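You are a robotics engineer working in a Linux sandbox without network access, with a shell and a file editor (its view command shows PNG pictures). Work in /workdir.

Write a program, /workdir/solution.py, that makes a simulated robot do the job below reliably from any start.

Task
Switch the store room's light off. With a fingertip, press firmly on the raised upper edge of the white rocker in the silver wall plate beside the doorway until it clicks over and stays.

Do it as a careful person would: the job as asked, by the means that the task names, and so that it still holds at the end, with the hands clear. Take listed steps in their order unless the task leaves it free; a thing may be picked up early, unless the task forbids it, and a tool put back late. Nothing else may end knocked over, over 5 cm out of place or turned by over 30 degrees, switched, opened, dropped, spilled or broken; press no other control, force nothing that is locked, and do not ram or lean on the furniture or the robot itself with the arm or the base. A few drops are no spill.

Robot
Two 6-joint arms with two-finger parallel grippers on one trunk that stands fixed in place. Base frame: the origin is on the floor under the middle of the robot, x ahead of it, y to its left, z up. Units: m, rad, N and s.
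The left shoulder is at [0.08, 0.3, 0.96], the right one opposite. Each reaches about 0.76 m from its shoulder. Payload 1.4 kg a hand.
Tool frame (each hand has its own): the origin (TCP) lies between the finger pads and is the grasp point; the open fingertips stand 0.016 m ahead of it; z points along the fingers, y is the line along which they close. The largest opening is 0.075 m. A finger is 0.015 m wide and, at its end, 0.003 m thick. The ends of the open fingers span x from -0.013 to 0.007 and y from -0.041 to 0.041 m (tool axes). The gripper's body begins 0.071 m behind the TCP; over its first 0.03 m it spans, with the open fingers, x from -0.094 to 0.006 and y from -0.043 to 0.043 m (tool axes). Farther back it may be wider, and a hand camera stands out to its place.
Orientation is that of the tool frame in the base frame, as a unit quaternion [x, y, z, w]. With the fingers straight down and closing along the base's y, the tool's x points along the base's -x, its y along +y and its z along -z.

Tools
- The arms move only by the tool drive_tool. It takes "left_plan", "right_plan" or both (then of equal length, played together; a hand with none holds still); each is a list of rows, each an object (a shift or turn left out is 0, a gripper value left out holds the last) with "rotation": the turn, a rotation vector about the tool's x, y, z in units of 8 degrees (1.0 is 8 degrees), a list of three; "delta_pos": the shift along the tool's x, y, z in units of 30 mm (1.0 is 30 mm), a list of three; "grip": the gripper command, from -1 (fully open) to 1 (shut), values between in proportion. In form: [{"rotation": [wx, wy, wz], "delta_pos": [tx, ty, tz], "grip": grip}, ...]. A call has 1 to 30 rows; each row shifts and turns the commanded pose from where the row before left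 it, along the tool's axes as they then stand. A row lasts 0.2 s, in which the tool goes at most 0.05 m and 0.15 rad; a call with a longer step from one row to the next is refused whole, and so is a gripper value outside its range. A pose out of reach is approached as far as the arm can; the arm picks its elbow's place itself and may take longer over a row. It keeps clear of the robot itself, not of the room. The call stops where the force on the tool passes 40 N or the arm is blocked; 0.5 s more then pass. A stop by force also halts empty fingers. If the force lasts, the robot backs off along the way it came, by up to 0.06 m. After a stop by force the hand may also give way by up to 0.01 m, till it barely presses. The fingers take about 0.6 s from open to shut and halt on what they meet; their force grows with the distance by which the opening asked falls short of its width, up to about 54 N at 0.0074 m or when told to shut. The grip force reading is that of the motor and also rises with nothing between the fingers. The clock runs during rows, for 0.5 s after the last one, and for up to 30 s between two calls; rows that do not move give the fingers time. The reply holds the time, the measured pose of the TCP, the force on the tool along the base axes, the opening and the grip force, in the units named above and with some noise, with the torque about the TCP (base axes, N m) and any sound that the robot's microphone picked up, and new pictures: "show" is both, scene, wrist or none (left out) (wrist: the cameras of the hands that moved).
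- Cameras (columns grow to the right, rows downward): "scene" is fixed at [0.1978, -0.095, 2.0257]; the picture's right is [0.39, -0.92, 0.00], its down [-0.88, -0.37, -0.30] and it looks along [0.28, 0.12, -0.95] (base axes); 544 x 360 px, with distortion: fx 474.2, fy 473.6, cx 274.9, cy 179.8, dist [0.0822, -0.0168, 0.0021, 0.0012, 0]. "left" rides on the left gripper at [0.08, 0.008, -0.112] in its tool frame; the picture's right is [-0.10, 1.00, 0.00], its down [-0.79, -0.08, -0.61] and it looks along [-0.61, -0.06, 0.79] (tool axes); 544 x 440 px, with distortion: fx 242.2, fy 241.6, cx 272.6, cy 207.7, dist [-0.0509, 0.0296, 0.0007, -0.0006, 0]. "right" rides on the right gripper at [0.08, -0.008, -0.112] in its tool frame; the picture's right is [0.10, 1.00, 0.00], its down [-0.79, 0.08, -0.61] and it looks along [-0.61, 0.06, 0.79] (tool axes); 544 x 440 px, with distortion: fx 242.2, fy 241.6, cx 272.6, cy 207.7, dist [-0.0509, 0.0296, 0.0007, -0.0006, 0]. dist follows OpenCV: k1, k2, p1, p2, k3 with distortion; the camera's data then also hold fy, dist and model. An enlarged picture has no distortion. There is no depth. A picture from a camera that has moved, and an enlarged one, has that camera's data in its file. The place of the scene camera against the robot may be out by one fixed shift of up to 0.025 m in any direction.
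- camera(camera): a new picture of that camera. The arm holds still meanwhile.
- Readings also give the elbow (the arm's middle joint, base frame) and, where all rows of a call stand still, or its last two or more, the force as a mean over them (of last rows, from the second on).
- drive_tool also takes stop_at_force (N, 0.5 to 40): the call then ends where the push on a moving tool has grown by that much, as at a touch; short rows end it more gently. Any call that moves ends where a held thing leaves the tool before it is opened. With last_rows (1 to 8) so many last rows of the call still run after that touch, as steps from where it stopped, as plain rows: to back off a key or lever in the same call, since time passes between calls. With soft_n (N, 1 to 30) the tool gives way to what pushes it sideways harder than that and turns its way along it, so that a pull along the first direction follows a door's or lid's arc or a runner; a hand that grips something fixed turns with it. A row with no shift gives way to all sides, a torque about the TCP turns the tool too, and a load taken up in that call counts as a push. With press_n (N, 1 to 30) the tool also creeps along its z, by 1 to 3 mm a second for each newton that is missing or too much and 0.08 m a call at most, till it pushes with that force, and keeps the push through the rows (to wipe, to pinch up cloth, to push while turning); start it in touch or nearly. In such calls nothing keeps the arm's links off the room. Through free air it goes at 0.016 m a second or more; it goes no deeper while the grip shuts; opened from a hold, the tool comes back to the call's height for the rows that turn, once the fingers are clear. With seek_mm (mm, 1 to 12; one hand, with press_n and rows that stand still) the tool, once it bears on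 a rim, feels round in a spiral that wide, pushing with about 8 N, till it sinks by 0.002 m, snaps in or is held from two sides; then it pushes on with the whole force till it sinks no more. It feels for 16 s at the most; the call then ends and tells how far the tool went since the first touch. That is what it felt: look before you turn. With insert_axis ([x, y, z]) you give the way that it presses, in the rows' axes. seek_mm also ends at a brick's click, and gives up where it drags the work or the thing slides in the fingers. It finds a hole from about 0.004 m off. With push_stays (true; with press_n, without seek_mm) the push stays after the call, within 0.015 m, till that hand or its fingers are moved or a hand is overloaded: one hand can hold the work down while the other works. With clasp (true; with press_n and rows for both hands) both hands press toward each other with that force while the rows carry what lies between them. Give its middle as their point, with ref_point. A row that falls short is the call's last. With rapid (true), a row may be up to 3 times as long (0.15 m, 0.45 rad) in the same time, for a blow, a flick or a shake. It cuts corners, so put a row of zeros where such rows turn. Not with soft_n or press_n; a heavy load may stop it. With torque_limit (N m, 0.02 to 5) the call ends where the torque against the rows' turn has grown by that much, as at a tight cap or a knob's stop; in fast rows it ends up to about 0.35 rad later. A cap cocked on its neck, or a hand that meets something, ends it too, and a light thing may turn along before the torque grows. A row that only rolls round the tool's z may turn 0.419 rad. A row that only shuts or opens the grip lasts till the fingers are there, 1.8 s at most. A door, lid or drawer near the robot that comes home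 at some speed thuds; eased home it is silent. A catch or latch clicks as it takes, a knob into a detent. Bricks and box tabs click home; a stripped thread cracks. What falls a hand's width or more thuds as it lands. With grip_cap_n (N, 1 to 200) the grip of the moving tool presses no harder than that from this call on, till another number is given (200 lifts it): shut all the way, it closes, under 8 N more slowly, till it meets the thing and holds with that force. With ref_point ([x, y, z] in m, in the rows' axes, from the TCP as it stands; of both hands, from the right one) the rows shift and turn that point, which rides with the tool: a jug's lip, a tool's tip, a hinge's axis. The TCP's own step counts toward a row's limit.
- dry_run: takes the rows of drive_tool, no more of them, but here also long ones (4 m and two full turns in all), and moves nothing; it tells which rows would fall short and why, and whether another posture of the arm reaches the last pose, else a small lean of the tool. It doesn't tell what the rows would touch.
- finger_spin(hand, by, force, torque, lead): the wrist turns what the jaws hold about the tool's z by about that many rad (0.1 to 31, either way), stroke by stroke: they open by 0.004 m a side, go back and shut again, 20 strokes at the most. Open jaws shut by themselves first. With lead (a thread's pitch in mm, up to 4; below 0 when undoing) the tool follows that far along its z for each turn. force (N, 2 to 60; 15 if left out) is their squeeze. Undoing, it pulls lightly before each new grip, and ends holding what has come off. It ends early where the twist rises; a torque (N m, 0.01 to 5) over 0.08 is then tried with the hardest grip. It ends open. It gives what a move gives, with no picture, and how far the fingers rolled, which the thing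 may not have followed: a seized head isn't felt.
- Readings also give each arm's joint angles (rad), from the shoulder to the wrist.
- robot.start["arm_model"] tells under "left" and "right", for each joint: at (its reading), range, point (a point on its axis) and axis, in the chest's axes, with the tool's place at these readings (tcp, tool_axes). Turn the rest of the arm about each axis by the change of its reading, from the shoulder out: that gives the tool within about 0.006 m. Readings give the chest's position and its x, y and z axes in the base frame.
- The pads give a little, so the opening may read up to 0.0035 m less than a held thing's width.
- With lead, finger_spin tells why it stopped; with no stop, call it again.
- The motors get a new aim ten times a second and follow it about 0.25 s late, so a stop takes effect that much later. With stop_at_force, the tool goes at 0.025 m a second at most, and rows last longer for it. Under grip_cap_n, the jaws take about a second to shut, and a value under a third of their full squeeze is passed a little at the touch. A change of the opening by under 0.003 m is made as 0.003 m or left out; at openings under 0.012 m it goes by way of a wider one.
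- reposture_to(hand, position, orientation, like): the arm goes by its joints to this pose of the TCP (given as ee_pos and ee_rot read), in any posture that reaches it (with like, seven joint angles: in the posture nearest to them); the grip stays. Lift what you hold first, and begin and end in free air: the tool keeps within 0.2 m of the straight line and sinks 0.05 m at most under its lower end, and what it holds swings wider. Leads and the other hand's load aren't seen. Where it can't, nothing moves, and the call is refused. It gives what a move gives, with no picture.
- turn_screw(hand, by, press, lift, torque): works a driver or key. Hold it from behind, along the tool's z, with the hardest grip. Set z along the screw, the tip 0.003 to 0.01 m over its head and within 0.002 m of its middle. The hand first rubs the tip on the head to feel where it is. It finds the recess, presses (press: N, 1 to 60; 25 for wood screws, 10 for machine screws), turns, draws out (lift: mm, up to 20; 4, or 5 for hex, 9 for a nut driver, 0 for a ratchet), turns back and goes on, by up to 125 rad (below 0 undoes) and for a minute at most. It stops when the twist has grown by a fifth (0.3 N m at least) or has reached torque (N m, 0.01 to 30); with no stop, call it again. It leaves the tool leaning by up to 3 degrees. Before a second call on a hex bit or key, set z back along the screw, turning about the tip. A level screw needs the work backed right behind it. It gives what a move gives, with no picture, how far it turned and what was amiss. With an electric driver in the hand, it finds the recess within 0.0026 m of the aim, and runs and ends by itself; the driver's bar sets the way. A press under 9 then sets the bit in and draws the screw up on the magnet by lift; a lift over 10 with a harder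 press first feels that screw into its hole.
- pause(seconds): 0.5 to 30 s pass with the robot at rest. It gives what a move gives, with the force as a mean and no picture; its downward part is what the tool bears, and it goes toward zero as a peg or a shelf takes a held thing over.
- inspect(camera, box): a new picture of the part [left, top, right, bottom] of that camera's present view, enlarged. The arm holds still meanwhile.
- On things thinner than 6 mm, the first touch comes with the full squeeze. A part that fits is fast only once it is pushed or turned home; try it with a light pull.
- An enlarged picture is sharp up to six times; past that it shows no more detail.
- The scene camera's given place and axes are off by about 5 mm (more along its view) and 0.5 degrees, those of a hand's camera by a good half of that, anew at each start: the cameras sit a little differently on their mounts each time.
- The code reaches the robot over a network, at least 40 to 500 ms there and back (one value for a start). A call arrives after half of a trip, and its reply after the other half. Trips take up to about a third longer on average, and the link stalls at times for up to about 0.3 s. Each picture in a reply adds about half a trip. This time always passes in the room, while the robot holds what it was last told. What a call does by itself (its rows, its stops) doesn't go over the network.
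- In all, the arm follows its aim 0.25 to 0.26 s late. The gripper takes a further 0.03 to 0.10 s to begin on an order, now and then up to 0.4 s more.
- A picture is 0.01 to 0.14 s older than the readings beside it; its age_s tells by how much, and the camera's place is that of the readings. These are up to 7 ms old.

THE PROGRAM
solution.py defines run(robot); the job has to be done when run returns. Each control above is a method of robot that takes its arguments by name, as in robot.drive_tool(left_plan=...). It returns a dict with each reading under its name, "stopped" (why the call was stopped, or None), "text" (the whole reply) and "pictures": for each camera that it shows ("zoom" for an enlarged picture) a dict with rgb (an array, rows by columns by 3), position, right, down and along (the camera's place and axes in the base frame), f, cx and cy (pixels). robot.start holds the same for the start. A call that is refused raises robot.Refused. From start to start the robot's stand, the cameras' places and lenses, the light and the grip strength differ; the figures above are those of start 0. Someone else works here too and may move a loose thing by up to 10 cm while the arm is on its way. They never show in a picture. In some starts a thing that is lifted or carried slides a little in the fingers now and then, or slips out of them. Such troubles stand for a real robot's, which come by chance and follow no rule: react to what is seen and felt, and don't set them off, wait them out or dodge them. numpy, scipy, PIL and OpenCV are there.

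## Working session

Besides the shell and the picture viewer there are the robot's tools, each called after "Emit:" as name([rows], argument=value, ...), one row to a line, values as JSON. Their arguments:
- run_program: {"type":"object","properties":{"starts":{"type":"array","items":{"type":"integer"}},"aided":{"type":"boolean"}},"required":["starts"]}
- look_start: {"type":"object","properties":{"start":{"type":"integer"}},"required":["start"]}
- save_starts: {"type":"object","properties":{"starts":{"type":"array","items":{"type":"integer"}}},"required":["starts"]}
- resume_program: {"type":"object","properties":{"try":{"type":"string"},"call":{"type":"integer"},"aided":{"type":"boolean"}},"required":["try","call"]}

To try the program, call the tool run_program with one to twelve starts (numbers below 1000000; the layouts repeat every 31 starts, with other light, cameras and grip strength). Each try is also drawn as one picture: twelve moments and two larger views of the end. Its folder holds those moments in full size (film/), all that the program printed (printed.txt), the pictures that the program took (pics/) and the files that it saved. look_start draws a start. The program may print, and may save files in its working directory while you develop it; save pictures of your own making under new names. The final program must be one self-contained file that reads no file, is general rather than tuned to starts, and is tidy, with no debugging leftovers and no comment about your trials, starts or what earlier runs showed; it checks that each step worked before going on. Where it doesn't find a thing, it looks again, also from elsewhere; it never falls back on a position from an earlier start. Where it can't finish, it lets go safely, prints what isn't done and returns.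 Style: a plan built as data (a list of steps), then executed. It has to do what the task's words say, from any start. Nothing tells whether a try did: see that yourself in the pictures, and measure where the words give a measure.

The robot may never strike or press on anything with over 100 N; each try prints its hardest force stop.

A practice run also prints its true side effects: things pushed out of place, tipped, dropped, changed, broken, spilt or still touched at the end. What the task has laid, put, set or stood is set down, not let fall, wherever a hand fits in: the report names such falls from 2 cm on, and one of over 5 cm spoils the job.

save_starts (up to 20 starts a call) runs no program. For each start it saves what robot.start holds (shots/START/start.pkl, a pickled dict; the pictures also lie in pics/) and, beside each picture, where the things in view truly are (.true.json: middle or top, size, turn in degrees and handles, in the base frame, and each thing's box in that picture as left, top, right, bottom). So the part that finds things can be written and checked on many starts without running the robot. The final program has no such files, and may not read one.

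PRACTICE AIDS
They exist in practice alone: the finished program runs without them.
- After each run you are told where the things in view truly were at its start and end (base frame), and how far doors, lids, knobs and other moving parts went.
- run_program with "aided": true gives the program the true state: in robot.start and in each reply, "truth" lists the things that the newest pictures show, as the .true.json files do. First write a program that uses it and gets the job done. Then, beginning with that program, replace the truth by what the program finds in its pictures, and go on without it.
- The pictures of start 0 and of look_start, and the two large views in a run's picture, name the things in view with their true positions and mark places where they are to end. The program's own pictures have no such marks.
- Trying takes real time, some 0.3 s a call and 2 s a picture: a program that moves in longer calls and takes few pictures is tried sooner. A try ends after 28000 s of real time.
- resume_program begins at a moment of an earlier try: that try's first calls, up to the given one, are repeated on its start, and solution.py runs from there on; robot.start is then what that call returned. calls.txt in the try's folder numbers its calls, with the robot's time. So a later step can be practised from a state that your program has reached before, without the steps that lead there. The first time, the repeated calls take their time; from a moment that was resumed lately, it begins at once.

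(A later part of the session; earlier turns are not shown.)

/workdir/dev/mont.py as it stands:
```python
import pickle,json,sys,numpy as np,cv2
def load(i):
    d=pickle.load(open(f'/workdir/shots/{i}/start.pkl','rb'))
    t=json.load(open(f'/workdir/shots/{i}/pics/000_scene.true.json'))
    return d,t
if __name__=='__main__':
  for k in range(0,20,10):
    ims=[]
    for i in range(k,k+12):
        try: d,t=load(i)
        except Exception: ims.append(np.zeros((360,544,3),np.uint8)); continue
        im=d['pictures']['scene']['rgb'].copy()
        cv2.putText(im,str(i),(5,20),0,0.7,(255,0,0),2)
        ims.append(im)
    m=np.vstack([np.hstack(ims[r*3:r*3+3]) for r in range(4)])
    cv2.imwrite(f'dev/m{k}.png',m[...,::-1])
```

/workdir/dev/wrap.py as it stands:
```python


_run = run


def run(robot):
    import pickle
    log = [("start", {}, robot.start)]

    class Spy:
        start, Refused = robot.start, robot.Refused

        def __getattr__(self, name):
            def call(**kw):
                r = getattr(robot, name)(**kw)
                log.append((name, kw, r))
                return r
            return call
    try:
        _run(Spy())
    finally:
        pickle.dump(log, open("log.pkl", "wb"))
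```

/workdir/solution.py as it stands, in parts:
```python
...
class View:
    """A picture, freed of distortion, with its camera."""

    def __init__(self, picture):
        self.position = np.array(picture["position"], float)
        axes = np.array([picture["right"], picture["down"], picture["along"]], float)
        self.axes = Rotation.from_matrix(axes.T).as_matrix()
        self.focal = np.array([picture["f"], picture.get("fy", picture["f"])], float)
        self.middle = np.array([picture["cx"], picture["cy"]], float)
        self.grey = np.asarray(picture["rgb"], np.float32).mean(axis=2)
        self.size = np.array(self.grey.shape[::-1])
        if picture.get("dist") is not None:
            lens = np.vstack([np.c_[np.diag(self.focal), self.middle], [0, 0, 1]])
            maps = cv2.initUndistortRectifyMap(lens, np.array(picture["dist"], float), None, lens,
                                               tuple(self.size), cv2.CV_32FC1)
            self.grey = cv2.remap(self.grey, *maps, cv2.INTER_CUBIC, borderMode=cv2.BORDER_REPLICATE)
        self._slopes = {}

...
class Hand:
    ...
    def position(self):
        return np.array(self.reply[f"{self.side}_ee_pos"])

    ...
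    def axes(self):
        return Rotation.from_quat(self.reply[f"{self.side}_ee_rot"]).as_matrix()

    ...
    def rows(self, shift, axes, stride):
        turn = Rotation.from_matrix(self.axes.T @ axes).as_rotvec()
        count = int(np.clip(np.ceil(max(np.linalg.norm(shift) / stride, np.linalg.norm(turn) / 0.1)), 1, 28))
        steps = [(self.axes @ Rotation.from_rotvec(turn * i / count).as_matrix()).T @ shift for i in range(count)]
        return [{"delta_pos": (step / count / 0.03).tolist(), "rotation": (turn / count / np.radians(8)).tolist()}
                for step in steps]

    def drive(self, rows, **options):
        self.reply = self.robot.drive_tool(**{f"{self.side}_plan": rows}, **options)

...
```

View /workdir/dev/b.png

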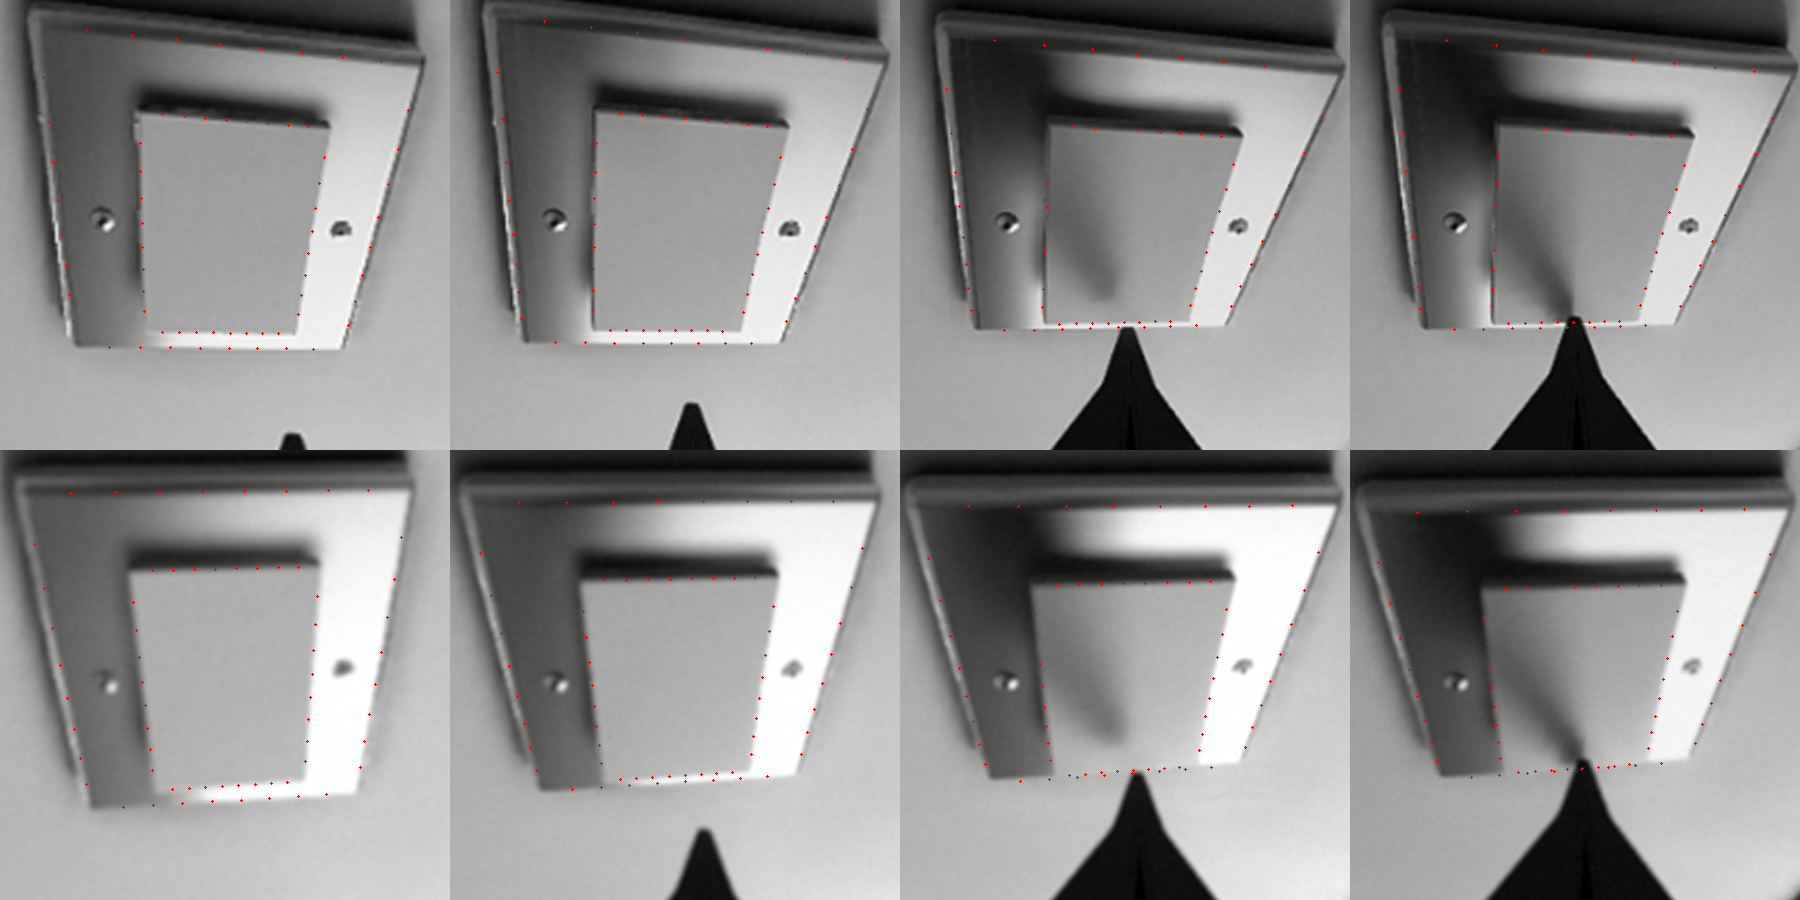

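View /workdir/runs/005_start0/film.png

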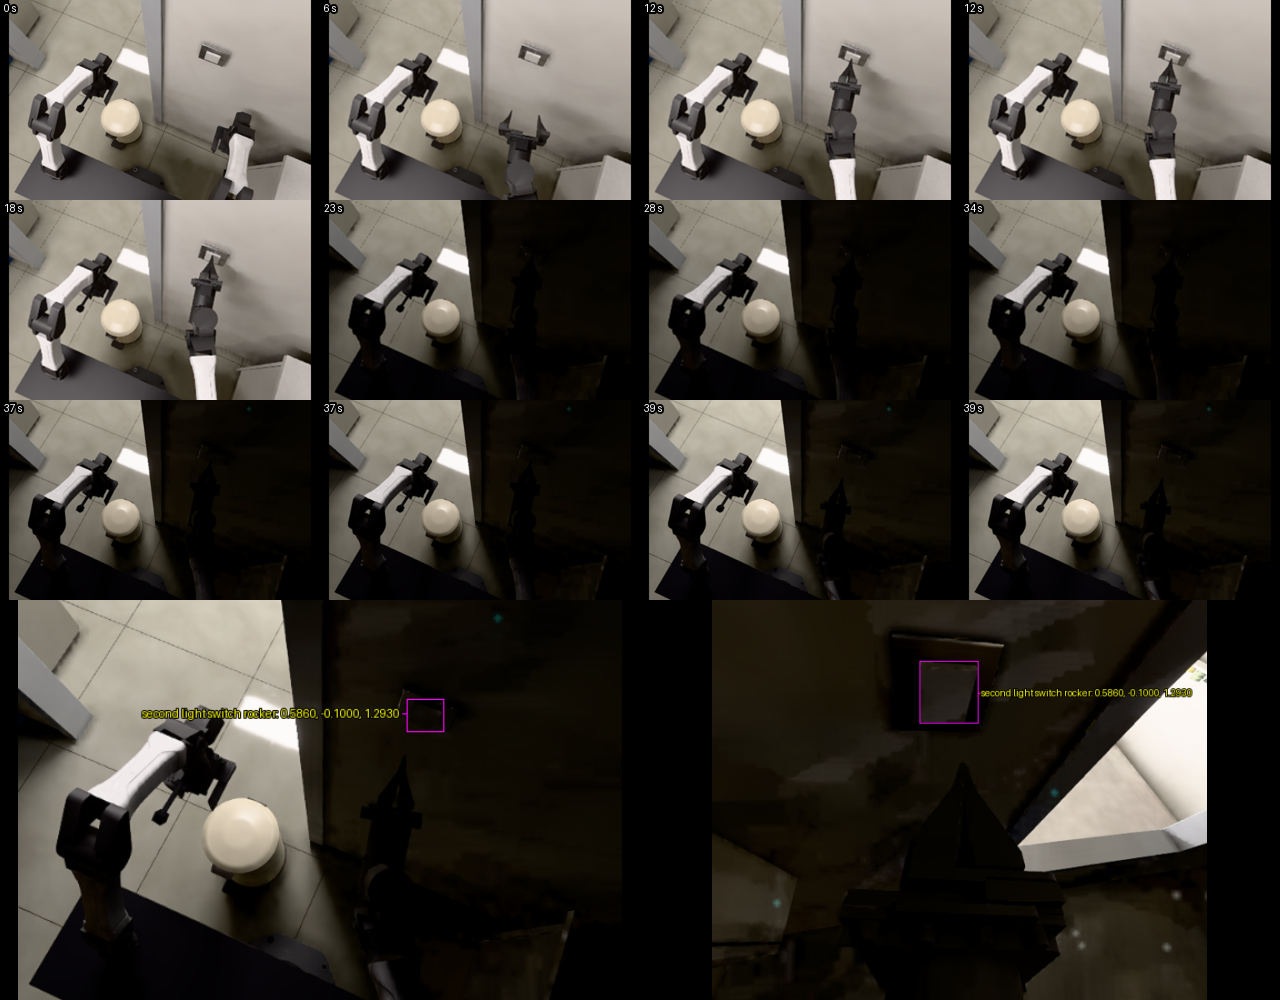

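```bash
cd /workdir; cat > dev/src.py <<'E'
"""Switch the store room's light off by pressing the raised upper edge of the wall rocker.

The scene camera finds the switch roughly. The arm's readings are too coarse for the
press itself, so the hand camera, which sees both the fingers and the switch, guides
the rest. The click and the darkened wall tell that the job is done.
"""
from dataclasses import dataclass
from functools import partial

import cv2
import numpy as np
from scipy.ndimage import map_coordinates
from scipy.optimize import least_squares
from scipy.spatial.transform import Rotation

# The switch in its own frame: origin in the middle of the plate's face, x into the wall, y left, z up.
PLATE_HALF = 0.0414
PLATE_THICK = 0.008
ROCKER_HALF_WIDTH = 0.0217
ROCKER_HALF_HEIGHT = 0.0276
ROCKER_THICK = 0.007
ROCKER_TILT = np.radians(7)
BARE_WALL = np.array([(0.004, side * y, z) for side in (-1, 1) for y in (0.062, 0.08) for z in (-0.04, 0, 0.04)])
LEAST_MATCH = 0.45

# The robot.
SHOULDER = {"left": np.array([0.08, 0.3]), "right": np.array([0.08, -0.3])}
FINGERTIP = np.array([0.005, 0.0, 0.016])
FINGER_END = 0.005
ROW_SHIFT, ROW_TURN = 0.03, np.radians(8)
OPEN, SHUT = -1, 1

# The search: the zone in which a switch can be reached, and the shifts of further looks into it.
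ZONE_MIDDLE, ZONE_SPREAD = np.array([0.55, 0.0, 1.25]), 0.35
SWEEP = [(0, -0.08, 0), (0, 0.06, 0), (0, -0.08, -0.15), (0, -0.08, 0.1), (0, -0.22, -0.05)]
LOOK_DISTANCE, LOOK_PITCH = 0.2, -6

# The press.
PRESS_HEIGHT = 0.019
PRESS_PITCHES = (18, 24, 30)
PRESS_DEPTHS = (0.008, 0.012, 0.016, 0.020)
PRESS_FORCE = 15
DARK_SHARE = 0.6
ATTEMPTS = 3


class NotDone(Exception):
    """A step did not work."""


# ---------------------------------------------------------------- seeing

@dataclass
class Switch:
    centre: np.ndarray
    axes: np.ndarray
    match: float = 0.0

    def place(self, points):
        return self.centre + points @ self.axes.T


class View:
    """A picture, freed of distortion, with its camera."""

    def __init__(self, picture):
        self.position = np.array(picture["position"], float)
        axes = np.array([picture["right"], picture["down"], picture["along"]], float)
        self.axes = Rotation.from_matrix(axes.T).as_matrix()
        self.focal = np.array([picture["f"], picture.get("fy", picture["f"])], float)
        self.middle = np.array([picture["cx"], picture["cy"]], float)
        self.grey = np.asarray(picture["rgb"], np.float32).mean(axis=2)
        self.size = np.array(self.grey.shape[::-1])
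        if picture.get("dist") is not None:
            lens = np.vstack([np.c_[np.diag(self.focal), self.middle], [0, 0, 1]])
            maps = cv2.initUndistortRectifyMap(lens, np.array(picture["dist"], float), None, lens,
                                               self.grey.shape[::-1], cv2.CV_32FC1)
            self.grey = cv2.remap(self.grey, *maps, cv2.INTER_CUBIC, borderMode=cv2.BORDER_REPLICATE)
        self._slopes = {}

    def project(self, points):
        local = (points - self.position) @ self.axes
        return local[..., :2] / np.maximum(local[..., 2:], 1e-3) * self.focal + self.middle

    def ray(self, pixel):
        return self.axes @ np.r_[(pixel - self.middle) / self.focal, 1]

    def holds(self, pixels):
        return np.all((pixels > 1) & (pixels < self.size - 2), axis=-1)

    def sample(self, image, pixels):
        index = np.clip(np.rint(pixels), 0, self.size - 1).astype(int)
        return image[index[..., 1], index[..., 0]]

    def pixels_per_metre(self, point):
        return self.focal[0] / max((point - self.position) @ self.axes[:, 2], 0.05)

    def slopes(self, blur):
        """The brightness gradient (rows, columns, 2), in units of a faint but real edge."""
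        blur = round(max(blur, 0.8), 1)
        if blur not in self._slopes:
            smooth = cv2.GaussianBlur(self.grey, (0, 0), blur)
            slope = np.dstack(np.gradient(smooth)[::-1])
            grain = np.percentile(np.linalg.norm(slope, axis=2), 30)
            faint = 0.016 * max(np.percentile(smooth, 70), 1) / blur
            self._slopes[blur] = slope / np.hypot(3 * grain, faint)
        return self._slopes[blur]


def on_rocker(y, z, depth=0.0):
    """A point on or under the rocker's face while its top stands out, in the switch's frame."""
    x = depth - ROCKER_THICK / 2
    cos, sin = np.cos(ROCKER_TILT), np.sin(ROCKER_TILT)
    return np.array([cos * x - sin * z - ROCKER_THICK / 2, y, sin * x + cos * z])


def outline(count, from_above):
    """Points along the rocker's four visible edges, then the plate's (edge, count, xyz)."""
    corners = [(-1, -1), (1, -1), (1, 1), (-1, 1)]
    rocker = [on_rocker(y * ROCKER_HALF_WIDTH, z * ROCKER_HALF_HEIGHT) for y, z in corners]
    plate = [np.array([0, y * PLATE_HALF, z * PLATE_HALF]) for y, z in corners]
    edges = np.array([(ring[i], ring[(i + 1) % 4]) for ring in (rocker, plate) for i in range(4)])
    if from_above:
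        edges[2] = [on_rocker(y * ROCKER_HALF_WIDTH, ROCKER_HALF_HEIGHT, ROCKER_THICK) for y in (1, -1)]
        edges[6, :, 0] = PLATE_THICK
    share = (0.06 + 0.88 * (np.arange(count) + 0.5) / count)[:, None]
    return edges[:, :1] * (1 - share) + edges[:, 1:] * share


def agreement(view, centres, axes, points, blur):
    """For each centre: how well the picture shows the outline there, on a bare wall (1 is best)."""
    slope = view.slopes(blur)
    pixels = view.project(centres[:, None, None] + points @ axes.T)
    way = pixels[:, :, -1:] - pixels[:, :, :1]
    way /= np.linalg.norm(way, axis=-1, keepdims=True) + 1e-9
    seen = view.sample(slope, pixels)
    across = (seen[..., 0] * way[..., 1] - seen[..., 1] * way[..., 0]) ** 2
    astray = 3 * (seen * way).sum(axis=-1) ** 2
    edges = (across - astray) / (across + astray + 1) * view.holds(pixels)
    around = view.project(centres[:, None] + BARE_WALL @ axes.T)
    rough = (view.sample(slope, around) ** 2).sum(axis=-1)
    clutter = rough / (rough + 2) * view.holds(around)
    return edges.mean(axis=(1, 2)) - 0.6 * clutter.mean(axis=1)


def candidates(view, guess, spread, from_above, keep=8):
    """The most switch-like centres within `spread` of the guess."""
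    step = float(np.clip(spread / 15, 0.0025, 0.005))
    blur = 0.4 * step * view.pixels_per_metre(guess.centre)
    offset = guess.centre - view.position
    distance = np.linalg.norm(offset)
    frame = view.axes @ Rotation.align_vectors([offset @ view.axes], [[0, 0, 1]])[0].as_matrix()
    side = np.arange(-spread, spread + step / 2, step)
    sheet = np.stack(np.meshgrid(side, side), axis=-1).reshape(-1, 2) @ frame[:, :2].T
    points, found = outline(4, from_above), []
    for reach in np.exp(np.arange(np.log(max(distance - spread, 0.1)), np.log(distance + spread), 0.04)):
        sight = reach * frame[:, 2] + sheet
        facing = sight @ guess.axes[:, 0] > 0.1 * np.linalg.norm(sight, axis=1)
        centres = view.position + sight[facing & view.holds(view.project(view.position + sight))]
        if len(centres):
            scores = agreement(view, centres, guess.axes, points, blur)
            found += [(scores[i], centres[i]) for i in np.argsort(-scores)[:3]]
    chosen = []
    for _, centre in sorted(found, key=lambda item: -item[0]):
        if len(chosen) < keep and all(np.linalg.norm(centre - other) > 1.5 * step for other in chosen):
            chosen.append(centre)
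    return chosen


def edge_marks(view, switch, from_above, reach):
    """The picture's edges within `reach` pixels of the outline: place, normal and trust, four to an edge."""
    pixels = view.project(switch.place(outline(32, from_above)))
    way = pixels[:, -1] - pixels[:, 0]
    way /= np.linalg.norm(way, axis=1, keepdims=True) + 1e-9
    normals = np.repeat(way[:, ::-1] * [1, -1], 4, axis=0)
    pieces = pixels.reshape(-1, 8, 2)
    offsets = np.linspace(-reach, reach, 41)
    spots = pieces[:, :, None] + offsets[:, None] * normals[:, None, None]
    across = sum(map_coordinates(view.slopes(1.0)[..., k], [spots[..., 1], spots[..., 0]], order=1)
                 * normals[:, k, None, None] for k in range(2))
    strength = np.abs(np.median(across, axis=1))
    peaks = np.zeros_like(strength)
    peaks[:, 1:-1] = strength[:, 1:-1] * (strength[:, 1:-1] >= np.maximum(strength[:, :-2], strength[:, 2:]))
    best = np.argmax(peaks * np.exp(-(offsets / reach) ** 2), axis=1)
    height = peaks[np.arange(len(best)), best]
    trust = height / np.hypot(height, 1) * view.holds(pieces).all(axis=1)
    return pieces.mean(axis=1) + offsets[best, None] * normals, normals, trust


def refine(view, guess, from_above):
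    """Fit the switch's place and turn to the edges near its outline; the plate's bevel counts less."""
    scale = view.pixels_per_metre(guess.centre)
    points = outline(4, from_above).reshape(-1, 3)
    slack = np.repeat(np.hypot(0.3, np.array([0.0003, 0.001]) * scale), 16)

    def posed(pose):
        return Switch(pose[:3].copy(), Rotation.from_rotvec(pose[3:]).as_matrix())

    def misfit(pose, marks, normals, trust, loosen):
        miss = ((view.project(posed(pose).place(points)) - marks) * normals).sum(axis=1) / (slack * loosen)
        capped = np.sign(miss) * np.sqrt(2 * np.log1p(miss ** 2 / 2))
        return np.r_[trust * capped, (pose[:3] - guess.centre) / 0.05, pose[3:] / np.radians(5)]

    pose = np.r_[guess.centre, Rotation.from_matrix(guess.axes).as_rotvec()]
    for reach in (0.006, 0.004, 0.003, 0.002):
        marks = edge_marks(view, posed(pose), from_above, max(reach * scale, 1.5))
        pose = least_squares(misfit, pose, args=(*marks, reach / 0.002), x_scale=[0.001] * 3 + [0.02] * 3,
                             max_nfev=25).x
    fit = posed(pose)
    fit.match = float(agreement(view, fit.centre[None], fit.axes, outline(16, from_above), 0.0006 * scale)[0])
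    return fit


def find_switch(view, guess, spread):
    """The switch within about `spread` of the guess, or None."""
    from_above = view.position[2] > guess.centre[2] + 0.2
    fits = [refine(view, Switch(centre, guess.axes), from_above)
            for centre in candidates(view, guess, spread, from_above)]
    return max((fit for fit in fits if fit.match > LEAST_MATCH), key=lambda fit: fit.match, default=None)


def find_finger_end(grey, expected):
    """The pixel at the end of the dark finger that rises into the picture near `expected`, or None."""
    zoom, half = 4, 22
    left, top = np.rint(expected).astype(int) - half
    patch = cv2.resize(grey[top:top + 2 * half, left:left + 2 * half], None, fx=zoom, fy=zoom,
                       interpolation=cv2.INTER_CUBIC)
    dark, light = np.percentile(patch[-3 * zoom:], 10), np.median(patch)
    _, labels, stats, _ = cv2.connectedComponentsWithStats((patch < (dark + light) / 2).astype(np.uint8))
    rising = set(labels[-1]) - {0}
    if dark > 0.6 * light or not rising:
        return None
    rows, columns = np.nonzero(labels == max(rising, key=lambda label: stats[label, cv2.CC_STAT_AREA]))
    if rows.min() < 2 * zoom:
        return None
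    end = np.array([columns[rows < rows.min() + 2 * zoom].mean(), rows.min()])
    return (end + 0.5) / zoom - 0.5 + [left, top]


def find_fingertip(views, position, axes, opening):
    """Where the shut fingers end as the camera has it, in tool axes, or None.

    Only the open fingers are dark in all the views, and the known spacing of their
    ends gives their distance. The tool's pose is that of the last view.
    """
    view = views[-1]
    grey = np.max([each.grey / max(np.median(each.grey), 1) for each in views], axis=0)
    half = np.array([0, (opening + FINGER_END) / 2, 0])
    ends = [find_finger_end(grey, view.project(position + axes @ (FINGERTIP + side * half))) for side in (-1, 1)]
    if any(end is None for end in ends):
        return None
    first, second = (view.ray(end) for end in ends)
    reaches = np.linalg.lstsq(np.c_[-first, second], 2 * axes @ half, rcond=None)[0]
    tip = (view.position + (first * reaches[0] + second * reaches[1]) / 2 - position) @ axes
    return tip if np.linalg.norm(tip - FINGERTIP) < 0.014 else None


def wall_brightness(view, switch):
    return float(np.median(view.sample(view.grey, view.project(switch.place(BARE_WALL)))))


# ---------------------------------------------------------------- moving

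class Hand:
    """One arm with its latest readings. Its goals are given for the fingertip."""

    def __init__(self, robot, side):
        self.robot, self.side, self.reply = robot, side, robot.start
        self.tip = FINGERTIP
        self.home = self.fingertip, self.axes

    @property
    def position(self):
        return np.array(self.reply[f"{self.side}_ee_pos"])

    @property
    def axes(self):
        return Rotation.from_quat(self.reply[f"{self.side}_ee_rot"]).as_matrix()

    @property
    def fingertip(self):
        return self.position + self.axes @ self.tip

    def pointing(self, target, pitch):
        """Tool axes for work on the wall: raised by `pitch` degrees, half turned from the shoulder to the target."""
        ahead, left = target[:2] - SHOULDER[self.side]
        return Rotation.from_euler("ZY", [np.arctan2(left, ahead) / 2, np.radians(90 - pitch)]).as_matrix()

    def rows(self, goal, axes, stride):
        start = self.axes
        shift = goal - axes @ self.tip - self.position
        turn = Rotation.from_matrix(start.T @ axes).as_rotvec()
        count = int(np.clip(np.ceil(max(np.linalg.norm(shift) / stride, np.linalg.norm(turn) / 0.1)), 1, 28))
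        frames = [start @ Rotation.from_rotvec(turn * i / count).as_matrix() for i in range(count)]
        return [{"delta_pos": (shift @ frame / count / ROW_SHIFT).tolist(),
                 "rotation": (turn / count / ROW_TURN).tolist()} for frame in frames]

    def reaches(self, goal, axes):
        reply = self.robot.dry_run(**{f"{self.side}_plan": self.rows(goal, axes, 0.025)})
        return "fall short" not in reply["text"]

    def drive(self, rows, **options):
        self.reply = self.robot.drive_tool(**{f"{self.side}_plan": rows + [{}]}, **options)

    def shift(self, by, stride, **options):
        self.drive(self.rows(self.fingertip + by, self.axes, stride), **options)

    def move(self, goal, axes, stride, grip):
        """Go through free air, and make sure of the arrival."""
        rows = self.rows(goal, axes, stride)
        self.drive([dict(row, grip=grip) for row in rows])
        if self.reply["stopped"]:
            raise NotDone(f"the arm was stopped: {self.reply['stopped']}")
        if np.linalg.norm(self.fingertip - goal) > 0.03:
            raise NotDone("the arm fell short of its goal")

    def look(self):
        self.reply = self.robot.camera(camera=self.side)
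        return View(self.reply["pictures"][self.side])


# ---------------------------------------------------------------- the steps

class Job:
    """What is known so far, and the steps that act on it."""

    SPOT = on_rocker(0, PRESS_HEIGHT)

    def __init__(self, robot):
        self.robot = robot
        self.hand = self.switch = self.lookout = self.posture = self.lit = None
        self.places, self.views = [], []
        self.pushed = 0.0

    def before_rocker(self, gap):
        return self.switch.place(self.SPOT - [gap, 0, 0])

    def tip_offset(self):
        """The fingertip from the spot to be pressed, in the switch's axes."""
        return (self.hand.fingertip - self.before_rocker(0)) @ self.switch.axes

    def spot_switch(self):
        """List the places to look at, the scene camera's find first, and take the nearer hand."""
        zone = Switch(ZONE_MIDDLE, np.eye(3))
        found = (find_switch(View(self.robot.start["pictures"]["scene"]), zone, ZONE_SPREAD)
                 or find_switch(View(self.robot.camera(camera="scene")["pictures"]["scene"]), zone, ZONE_SPREAD))
        self.places = [(found.centre, 0.08)] if found else []
        self.places += [(ZONE_MIDDLE + shift, 0.18) for shift in SWEEP]
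        self.hand = Hand(self.robot, "left" if self.places[0][0][1] > 0 else "right")
        self.views = [View(self.robot.start["pictures"][self.hand.side])]

    def survey(self):
        """Find the switch with the hand camera, going hardly farther ahead than the hand stood."""
        hand = self.hand
        for centre, spread in self.places:
            axes = hand.pointing(centre, LOOK_PITCH)
            goal = centre - LOOK_DISTANCE * axes[:, 2] - [0, 0, 0.03]
            goal[0] = min(goal[0], hand.home[0][0] + 0.05)
            if not hand.reaches(goal, axes):
                continue
            hand.move(goal, axes, 0.025, OPEN)
            self.views.append(hand.look())
            found = find_switch(self.views[-1], Switch(centre, np.eye(3)), spread)
            if found:
                self.switch, self.lookout = found, (goal, axes)
                self.lit = self.lit or wall_brightness(self.views[-1], found)
                return
        raise NotDone("the switch is not to be seen")

    def measure_fingertip(self):
        hand = self.hand
        tip = find_fingertip(self.views, hand.position, hand.axes, hand.reply[f"{hand.side}_finger_gap"])
        hand.tip = FINGERTIP if tip is None else tip

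    def choose_posture(self):
        """Take the flattest hand that has reach to spare; raising the fingers gains reach."""
        postures = [self.hand.pointing(self.switch.centre, pitch) for pitch in PRESS_PITCHES]
        beyond = self.before_rocker(-0.035) + [0, 0, 0.01]
        self.posture = next((axes for axes in postures if self.hand.reaches(beyond, axes)), postures[-1])

    def approach(self, gap, spread):
        """Stop short of the rocker and find it anew; a second look is taken from a little farther back."""
        for back, widen in ((0, 1), (0.02, 2)):
            self.hand.move(self.before_rocker(gap + back), self.posture, 0.015, SHUT)
            found = find_switch(self.hand.look(), self.switch, spread * widen)
            if found:
                self.switch = found
                return
        raise NotDone("the switch was lost from view")

    def line_up(self, gaps):
        """Correct sideways only while going forward, so that the joints' friction stays the same."""
        for gap in gaps:
            self.hand.move(self.before_rocker(gap), self.hand.axes, 0.005, SHUT)
        _, sideways, upward = self.tip_offset()
        if abs(sideways) > 0.01 or abs(upward) > 0.006:
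            raise NotDone("the fingertip is not before the rocker's upper edge")

    def press(self):
        """Push straight into the wall, a little deeper each time, until the click is heard."""
        stroke = self.before_rocker(0) - self.hand.fingertip
        for depth in PRESS_DEPTHS:
            stroke += (depth - self.pushed) * self.switch.axes[:, 0]
            self.pushed = depth
            self.hand.shift(stroke, 0.0025, stop_at_force=PRESS_FORCE)
            if "click" in str(self.hand.reply.get("heard")):
                return
            stroke = np.zeros(3)

    def back_off(self):
        """Leave the rocker straight out and slightly up: a tip dragged downward would tip it back."""
        if self.switch is None or self.tip_offset()[0] < -0.05:
            return
        self.hand.shift(self.switch.axes @ [-1, 0, 0.2] * (self.pushed + 0.04), 0.008)
        self.pushed = 0.0
        if self.tip_offset()[0] > -0.015:
            raise NotDone("the fingertip did not come clear of the rocker")

    def confirm(self):
        """From the lookout, with the hand clear, the wall has to be much darker than before."""
        self.hand.move(*self.lookout, 0.025, SHUT)
        if wall_brightness(self.hand.look(), self.switch) > DARK_SHARE * self.lit:
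            raise NotDone("the light is still on")

    def rest(self):
        if self.lookout and self.hand.fingertip[0] > self.lookout[0][0] + 0.03:
            self.hand.move(*self.lookout, 0.025, SHUT)
        self.hand.move(*self.hand.home, 0.025, OPEN)


PREPARE = [
    ("look for the switch", Job.spot_switch),
]
SWITCH_OFF = [
    ("find the switch with the hand camera", Job.survey),
    ("measure the fingertip", Job.measure_fingertip),
    ("choose the hand's posture", Job.choose_posture),
    ("come near the switch", partial(Job.approach, gap=0.07, spread=0.04)),
    ("come close to the switch", partial(Job.approach, gap=0.035, spread=0.02)),
    ("line up with the upper edge", partial(Job.line_up, gaps=(0.022, 0.012))),
    ("press the rocker", Job.press),
    ("let go of the rocker", Job.back_off),
    ("check that the light is off", Job.confirm),
]
LET_GO = [
    ("get clear of the wall", Job.back_off),
]
FINISH = [
    ("bring the hand back", Job.rest),
]


def execute(job, plan):
    """Run the steps in order; False as soon as one fails."""
    for name, step in plan:
        try:
            step(job)
        except (NotDone, job.robot.Refused) as trouble:
            print(f"Could not {name}: {trouble}")
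            return False
    return True


def run(robot):
    job = Job(robot)
    done = False
    if execute(job, PREPARE):
        for _ in range(ATTEMPTS):
            done = execute(job, SWITCH_OFF)
            if done:
                break
            execute(job, LET_GO)
        execute(job, FINISH)
    print("The light is off." if done else "Not done: the light has not been seen to go off.")
E
cat > dev/trace.py <<'E'


_execute = execute


def execute(job, plan):
    np.set_printoptions(precision=4, suppress=True, linewidth=200)
    for item in plan:
        ok = _execute(job, [item])
        h, s = job.hand, job.switch
        if s is not None:
            print(f"{item[0][:18]:18}", s.centre, round(s.match, 2), "off", (1000 * job.tip_offset()).round(1), h.reply[h.side + "_force"], h.reply.get("heard"), h.reply["stopped"], job.pushed,
                  [x["now"] for x in h.reply.get("truth", []) if "now" in x])
        if "measure" in item[0]: print("tip", h.tip)
        if "posture" in item[0]: print("pitch", np.degrees(np.arcsin(job.posture[2, 2])).round())
        if "check" in item[0]: print("lit", job.lit, wall_brightness(View(h.reply["pictures"][h.side]), s))
        if not ok:
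            return False
    return True
E
cat > dev/calib.py <<'E'


_press = Job.press


def _fine(self):
    self.hand.move(self.before_rocker(0.005), self.hand.axes, 0.003, SHUT)
    for i in range(12):
        self.hand.shift(self.switch.axes[:, 0] * 0.0015, 0.002, show="wrist")
        now = [x["now"] for x in self.hand.reply["truth"] if "now" in x]
        print("   fine", (1000 * self.tip_offset()).round(1), now, self.hand.reply["right_force"], self.hand.reply.get("heard"))
        if self.hand.reply.get("heard"): break
    self.pushed = 0.008


SWITCH_OFF[6] = ("press the rocker", _fine)
E
cat dev/src.py dev/trace.py dev/calib.py dev/wrap.py > solution.py; python -c "import solution"
cat > dev/t5.py <<'E'
import sys,time; sys.path.insert(0,'dev')
from mont import *
from src import *
np.set_printoptions(precision=4,suppress=True,linewidth=160)
out=[]
for i in map(int,sys.argv[1:]):
    d,t=load(i);c=np.array([x for x in t['things'] if 'switch' in x['name']][0]['centre'])+[.003,0,0]
    s=find_switch(View(d['pictures']['scene']),Switch(ZONE_MIDDLE,np.eye(3)),ZONE_SPREAD)
    out.append((i,None) if s is None else (i,int(1000*np.linalg.norm(s.centre-c)),round(s.match,2)))
print(out)
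E
python dev/t5.py $(seq 0 39)
```

```text
[(0, 14, 0.76), (1, 35, 0.85), (2, 15, 0.6), (3, 18, 0.87), (4, 13, 0.78), (5, 24, 0.85), (6, 15, 0.79), (7, 10, 0.78), (8, 33, 0.88), (9, 16, 0.79), (10, 18, 0.88), (11, 24, 0.79), (12, 18, 0.6), (13, 17, 0.78), (14, 15, 0.81), (15, 33, 0.88), (16, 25, 0.82), (17, 31, 0.85), (18, 17, 0.57), (19, 29, 0.86), (20, 15, 0.82), (21, 17, 0.77), (22, 19, 0.85), (23, 14, 0.79), (24, 22, 0.85), (25, 7, 0.84), (26, 19, 0.82), (27, 21, 0.75), (28, 12, 0.81), (29, 21, 0.81), (30, 12, 0.75), (31, 7, 0.74), (32, 25, 0.83), (33, 26, 0.84), (34, 20, 0.7), (35, 17, 0.79), (36, 27, 0.86), (37, 14, 0.83), (38, 15, 0.87), (39, 35, 0.86)]
```

Emit:
run_program(starts=[0,1,2,3,4,5], aided=true)

```text
start 0: the program crashed; ended at 7 s after 3 calls; force stops 0; side effects: none; picture: runs/006_start0/film.png
truly, at the start (base frame, m): second light switch rocker middle [0.586, -0.1, 1.293], turned to 7.0 degrees (shut -7.0, open 7.0)
truly, at the end (base frame, m): second light switch rocker middle [0.586, -0.1, 1.293], turned to 7.0 degrees (shut -7.0, open 7.0)
truly, parts that move: second light switch rocker turns from -7 (shut) to 7 (open) degrees: 7 at the start, 7 to 7 on the way, 7 at the end
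Traceback (most recent call last):
  File "solution.py", line 529, in run
    _run(Spy())
    ~~~~^^^^^^^
  File "solution.py", line 469, in run
    done = execute(job, SWITCH_OFF)
  File "solution.py", line 486, in execute
    print(f"{item[0][:18]:18}", s.centre, round(s.match, 2), "off", (1000 * job.tip_offset()).round(1), h.reply[h.side + "_force"], h.reply.get("heard"), h.reply["stopped"], job.pushed,
                                                                            ~~~~~~~~~~~~~~^^
  File "solution.py", line 340, in tip_offset
    return (self.hand.fingertip - self.before_rocker(0)) @ self.switch.axes
            ^^^^^^^^^^^^^^^^^^^
  File "solution.py", line 282, in fingertip
    return self.position + self.axes @ self.tip
           ^^^^^^^^^^^^^
  File "solution.py", line 274, in position
    return np.array(self.reply[f"{self.side}_ee_pos"])
                    ~~~~~~~~~~^^^^^^^^^^^^^^^^^^^^^^^
KeyError: 'right_ee_pos'

start 1: the program crashed; ended at 8 s after 3 calls; force stops 0; side effects: none; picture: runs/006_start1/film.png
truly, at the start (base frame, m): second light switch rocker middle [0.636, -0.05, 1.293], turned to 7.0 degrees (shut -7.0, open 7.0); teacup middle [0.43, -0.65, 0.941], turned -180.0 degrees; teacup middle [0.28, -0.65, 0.941], turned -180.0 degrees; teacup middle [0.13, -0.65, 0.941], turned -180.0 degrees
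truly, at the end (base frame, m): second light switch rocker middle [0.636, -0.05, 1.293], turned to 7.0 degrees (shut -7.0, open 7.0)
truly, parts that move: second light switch rocker turns from -7 (shut) to 7 (open) degrees: 7 at the start, 7 to 7 on the way, 7 at the end
Traceback (most recent call last):
  File "solution.py", line 529, in run
    _run(Spy())
    ~~~~^^^^^^^
  File "solution.py", line 469, in run
    done = execute(job, SWITCH_OFF)
  File "solution.py", line 486, in execute
    print(f"{item[0][:18]:18}", s.centre, round(s.match, 2), "off", (1000 * job.tip_offset()).round(1), h.reply[h.side + "_force"], h.reply.get("heard"), h.reply["stopped"], job.pushed,
                                                                            ~~~~~~~~~~~~~~^^
  File "solution.py", line 340, in tip_offset
    return (self.hand.fingertip - self.before_rocker(0)) @ self.switch.axes
            ^^^^^^^^^^^^^^^^^^^
  File "solution.py", line 282, in fingertip
    return self.position + self.axes @ self.tip
           ^^^^^^^^^^^^^
  File "solution.py", line 274, in position
    return np.array(self.reply[f"{self.side}_ee_pos"])
                    ~~~~~~~~~~^^^^^^^^^^^^^^^^^^^^^^^
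KeyError: 'right_ee_pos'

start 2: the program crashed; ended at 6 s after 3 calls; force stops 0; side effects: none; picture: runs/006_start2/film.png
truly, at the start (base frame, m): second light switch rocker middle [0.636, -0.1, 1.293], turned to 7.0 degrees (shut -7.0, open 7.0); teacup middle [0.43, -0.7, 0.941], turned -180.0 degrees; teacup middle [0.28, -0.7, 0.941], turned -180.0 degrees
truly, at the end (base frame, m): second light switch rocker middle [0.636, -0.1, 1.293], turned to 7.0 degrees (shut -7.0, open 7.0)
truly, parts that move: second light switch rocker turns from -7 (shut) to 7 (open) degrees: 7 at the start, 7 to 7 on the way, 7 at the end
Traceback (most recent call last):
  File "solution.py", line 529, in run
    _run(Spy())
    ~~~~^^^^^^^
  File "solution.py", line 469, in run
    done = execute(job, SWITCH_OFF)
  File "solution.py", line 486, in execute
    print(f"{item[0][:18]:18}", s.centre, round(s.match, 2), "off", (1000 * job.tip_offset()).round(1), h.reply[h.side + "_force"], h.reply.get("heard"), h.reply["stopped"], job.pushed,
                                                                            ~~~~~~~~~~~~~~^^
  File "solution.py", line 340, in tip_offset
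    return (self.hand.fingertip - self.before_rocker(0)) @ self.switch.axes
            ^^^^^^^^^^^^^^^^^^^
  File "solution.py", line 282, in fingertip
    return self.position + self.axes @ self.tip
           ^^^^^^^^^^^^^
  File "solution.py", line 274, in position
    return np.array(self.reply[f"{self.side}_ee_pos"])
                    ~~~~~~~~~~^^^^^^^^^^^^^^^^^^^^^^^
KeyError: 'right_ee_pos'

start 3: the program crashed; ended at 8 s after 3 calls; force stops 0; side effects: none; picture: runs/006_start3/film.png
truly, at the start (base frame, m): second light switch rocker middle [0.586, -0.1, 1.293], turned to 7.0 degrees (shut -7.0, open 7.0)
truly, at the end (base frame, m): second light switch rocker middle [0.586, -0.1, 1.293], turned to 7.0 degrees (shut -7.0, open 7.0)
truly, parts that move: second light switch rocker turns from -7 (shut) to 7 (open) degrees: 7 at the start, 7 to 7 on the way, 7 at the end
Traceback (most recent call last):
  File "solution.py", line 529, in run
    _run(Spy())
    ~~~~^^^^^^^
  File "solution.py", line 469, in run
    done = execute(job, SWITCH_OFF)
  File "solution.py", line 486, in execute
    print(f"{item[0][:18]:18}", s.centre, round(s.match, 2), "off", (1000 * job.tip_offset()).round(1), h.reply[h.side + "_force"], h.reply.get("heard"), h.reply["stopped"], job.pushed,
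                                                                            ~~~~~~~~~~~~~~^^
  File "solution.py", line 340, in tip_offset
    return (self.hand.fingertip - self.before_rocker(0)) @ self.switch.axes
            ^^^^^^^^^^^^^^^^^^^
  File "solution.py", line 282, in fingertip
    return self.position + self.axes @ self.tip
           ^^^^^^^^^^^^^
  File "solution.py", line 274, in position
    return np.array(self.reply[f"{self.side}_ee_pos"])
                    ~~~~~~~~~~^^^^^^^^^^^^^^^^^^^^^^^
KeyError: 'right_ee_pos'

start 4: the program crashed; ended at 7 s after 3 calls; force stops 0; side effects: none; picture: runs/006_start4/film.png
truly, at the start (base frame, m): second light switch rocker middle [0.636, -0.05, 1.293], turned to 7.0 degrees (shut -7.0, open 7.0); teacup middle [0.43, -0.65, 0.941], turned -180.0 degrees; teacup middle [0.28, -0.65, 0.941], turned -180.0 degrees; teacup middle [0.13, -0.65, 0.941], turned -180.0 degrees
truly, at the end (base frame, m): second light switch rocker middle [0.636, -0.05, 1.293], turned to 7.0 degrees (shut -7.0, open 7.0)
truly, parts that move: second light switch rocker turns from -7 (shut) to 7 (open) degrees: 7 at the start, 7 to 7 on the way, 7 at the end
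Traceback (most recent call last):
  File "solution.py", line 529, in run
    _run(Spy())
    ~~~~^^^^^^^
  File "solution.py", line 469, in run
    done = execute(job, SWITCH_OFF)
  File "solution.py", line 486, in execute
    print(f"{item[0][:18]:18}", s.centre, round(s.match, 2), "off", (1000 * job.tip_offset()).round(1), h.reply[h.side + "_force"], h.reply.get("heard"), h.reply["stopped"], job.pushed,
                                                                            ~~~~~~~~~~~~~~^^
  File "solution.py", line 340, in tip_offset
    return (self.hand.fingertip - self.before_rocker(0)) @ self.switch.axes
            ^^^^^^^^^^^^^^^^^^^
  File "solution.py", line 282, in fingertip
    return self.position + self.axes @ self.tip
           ^^^^^^^^^^^^^
  File "solution.py", line 274, in position
    return np.array(self.reply[f"{self.side}_ee_pos"])
                    ~~~~~~~~~~^^^^^^^^^^^^^^^^^^^^^^^
KeyError: 'right_ee_pos'

start 5: the program crashed; ended at 8 s after 3 calls; force stops 0; side effects: none; picture: runs/006_start5/film.png
truly, at the start (base frame, m): second light switch rocker middle [0.636, -0.1, 1.293], turned to 7.0 degrees (shut -7.0, open 7.0); teacup middle [0.43, -0.7, 0.941], turned -180.0 degrees; teacup middle [0.28, -0.7, 0.941], turned -180.0 degrees
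truly, at the end (base frame, m): second light switch rocker middle [0.636, -0.1, 1.293], turned to 7.0 degrees (shut -7.0, open 7.0)
truly, parts that move: second light switch rocker turns from -7 (shut) to 7 (open) degrees: 7 at the start, 7 to 7 on the way, 7 at the end
Traceback (most recent call last):
  File "solution.py", line 529, in run
    _run(Spy())
    ~~~~^^^^^^^
  File "solution.py", line 469, in run
    done = execute(job, SWITCH_OFF)
  File "solution.py", line 486, in execute
    print(f"{item[0][:18]:18}", s.centre, round(s.match, 2), "off", (1000 * job.tip_offset()).round(1), h.reply[h.side + "_force"], h.reply.get("heard"), h.reply["stopped"], job.pushed,
                                                                            ~~~~~~~~~~~~~~^^
  File "solution.py", line 340, in tip_offset
    return (self.hand.fingertip - self.before_rocker(0)) @ self.switch.axes
            ^^^^^^^^^^^^^^^^^^^
  File "solution.py", line 282, in fingertip
    return self.position + self.axes @ self.tip
           ^^^^^^^^^^^^^
  File "solution.py", line 274, in position
    return np.array(self.reply[f"{self.side}_ee_pos"])
                    ~~~~~~~~~~^^^^^^^^^^^^^^^^^^^^^^^
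KeyError: 'right_ee_pos'
```

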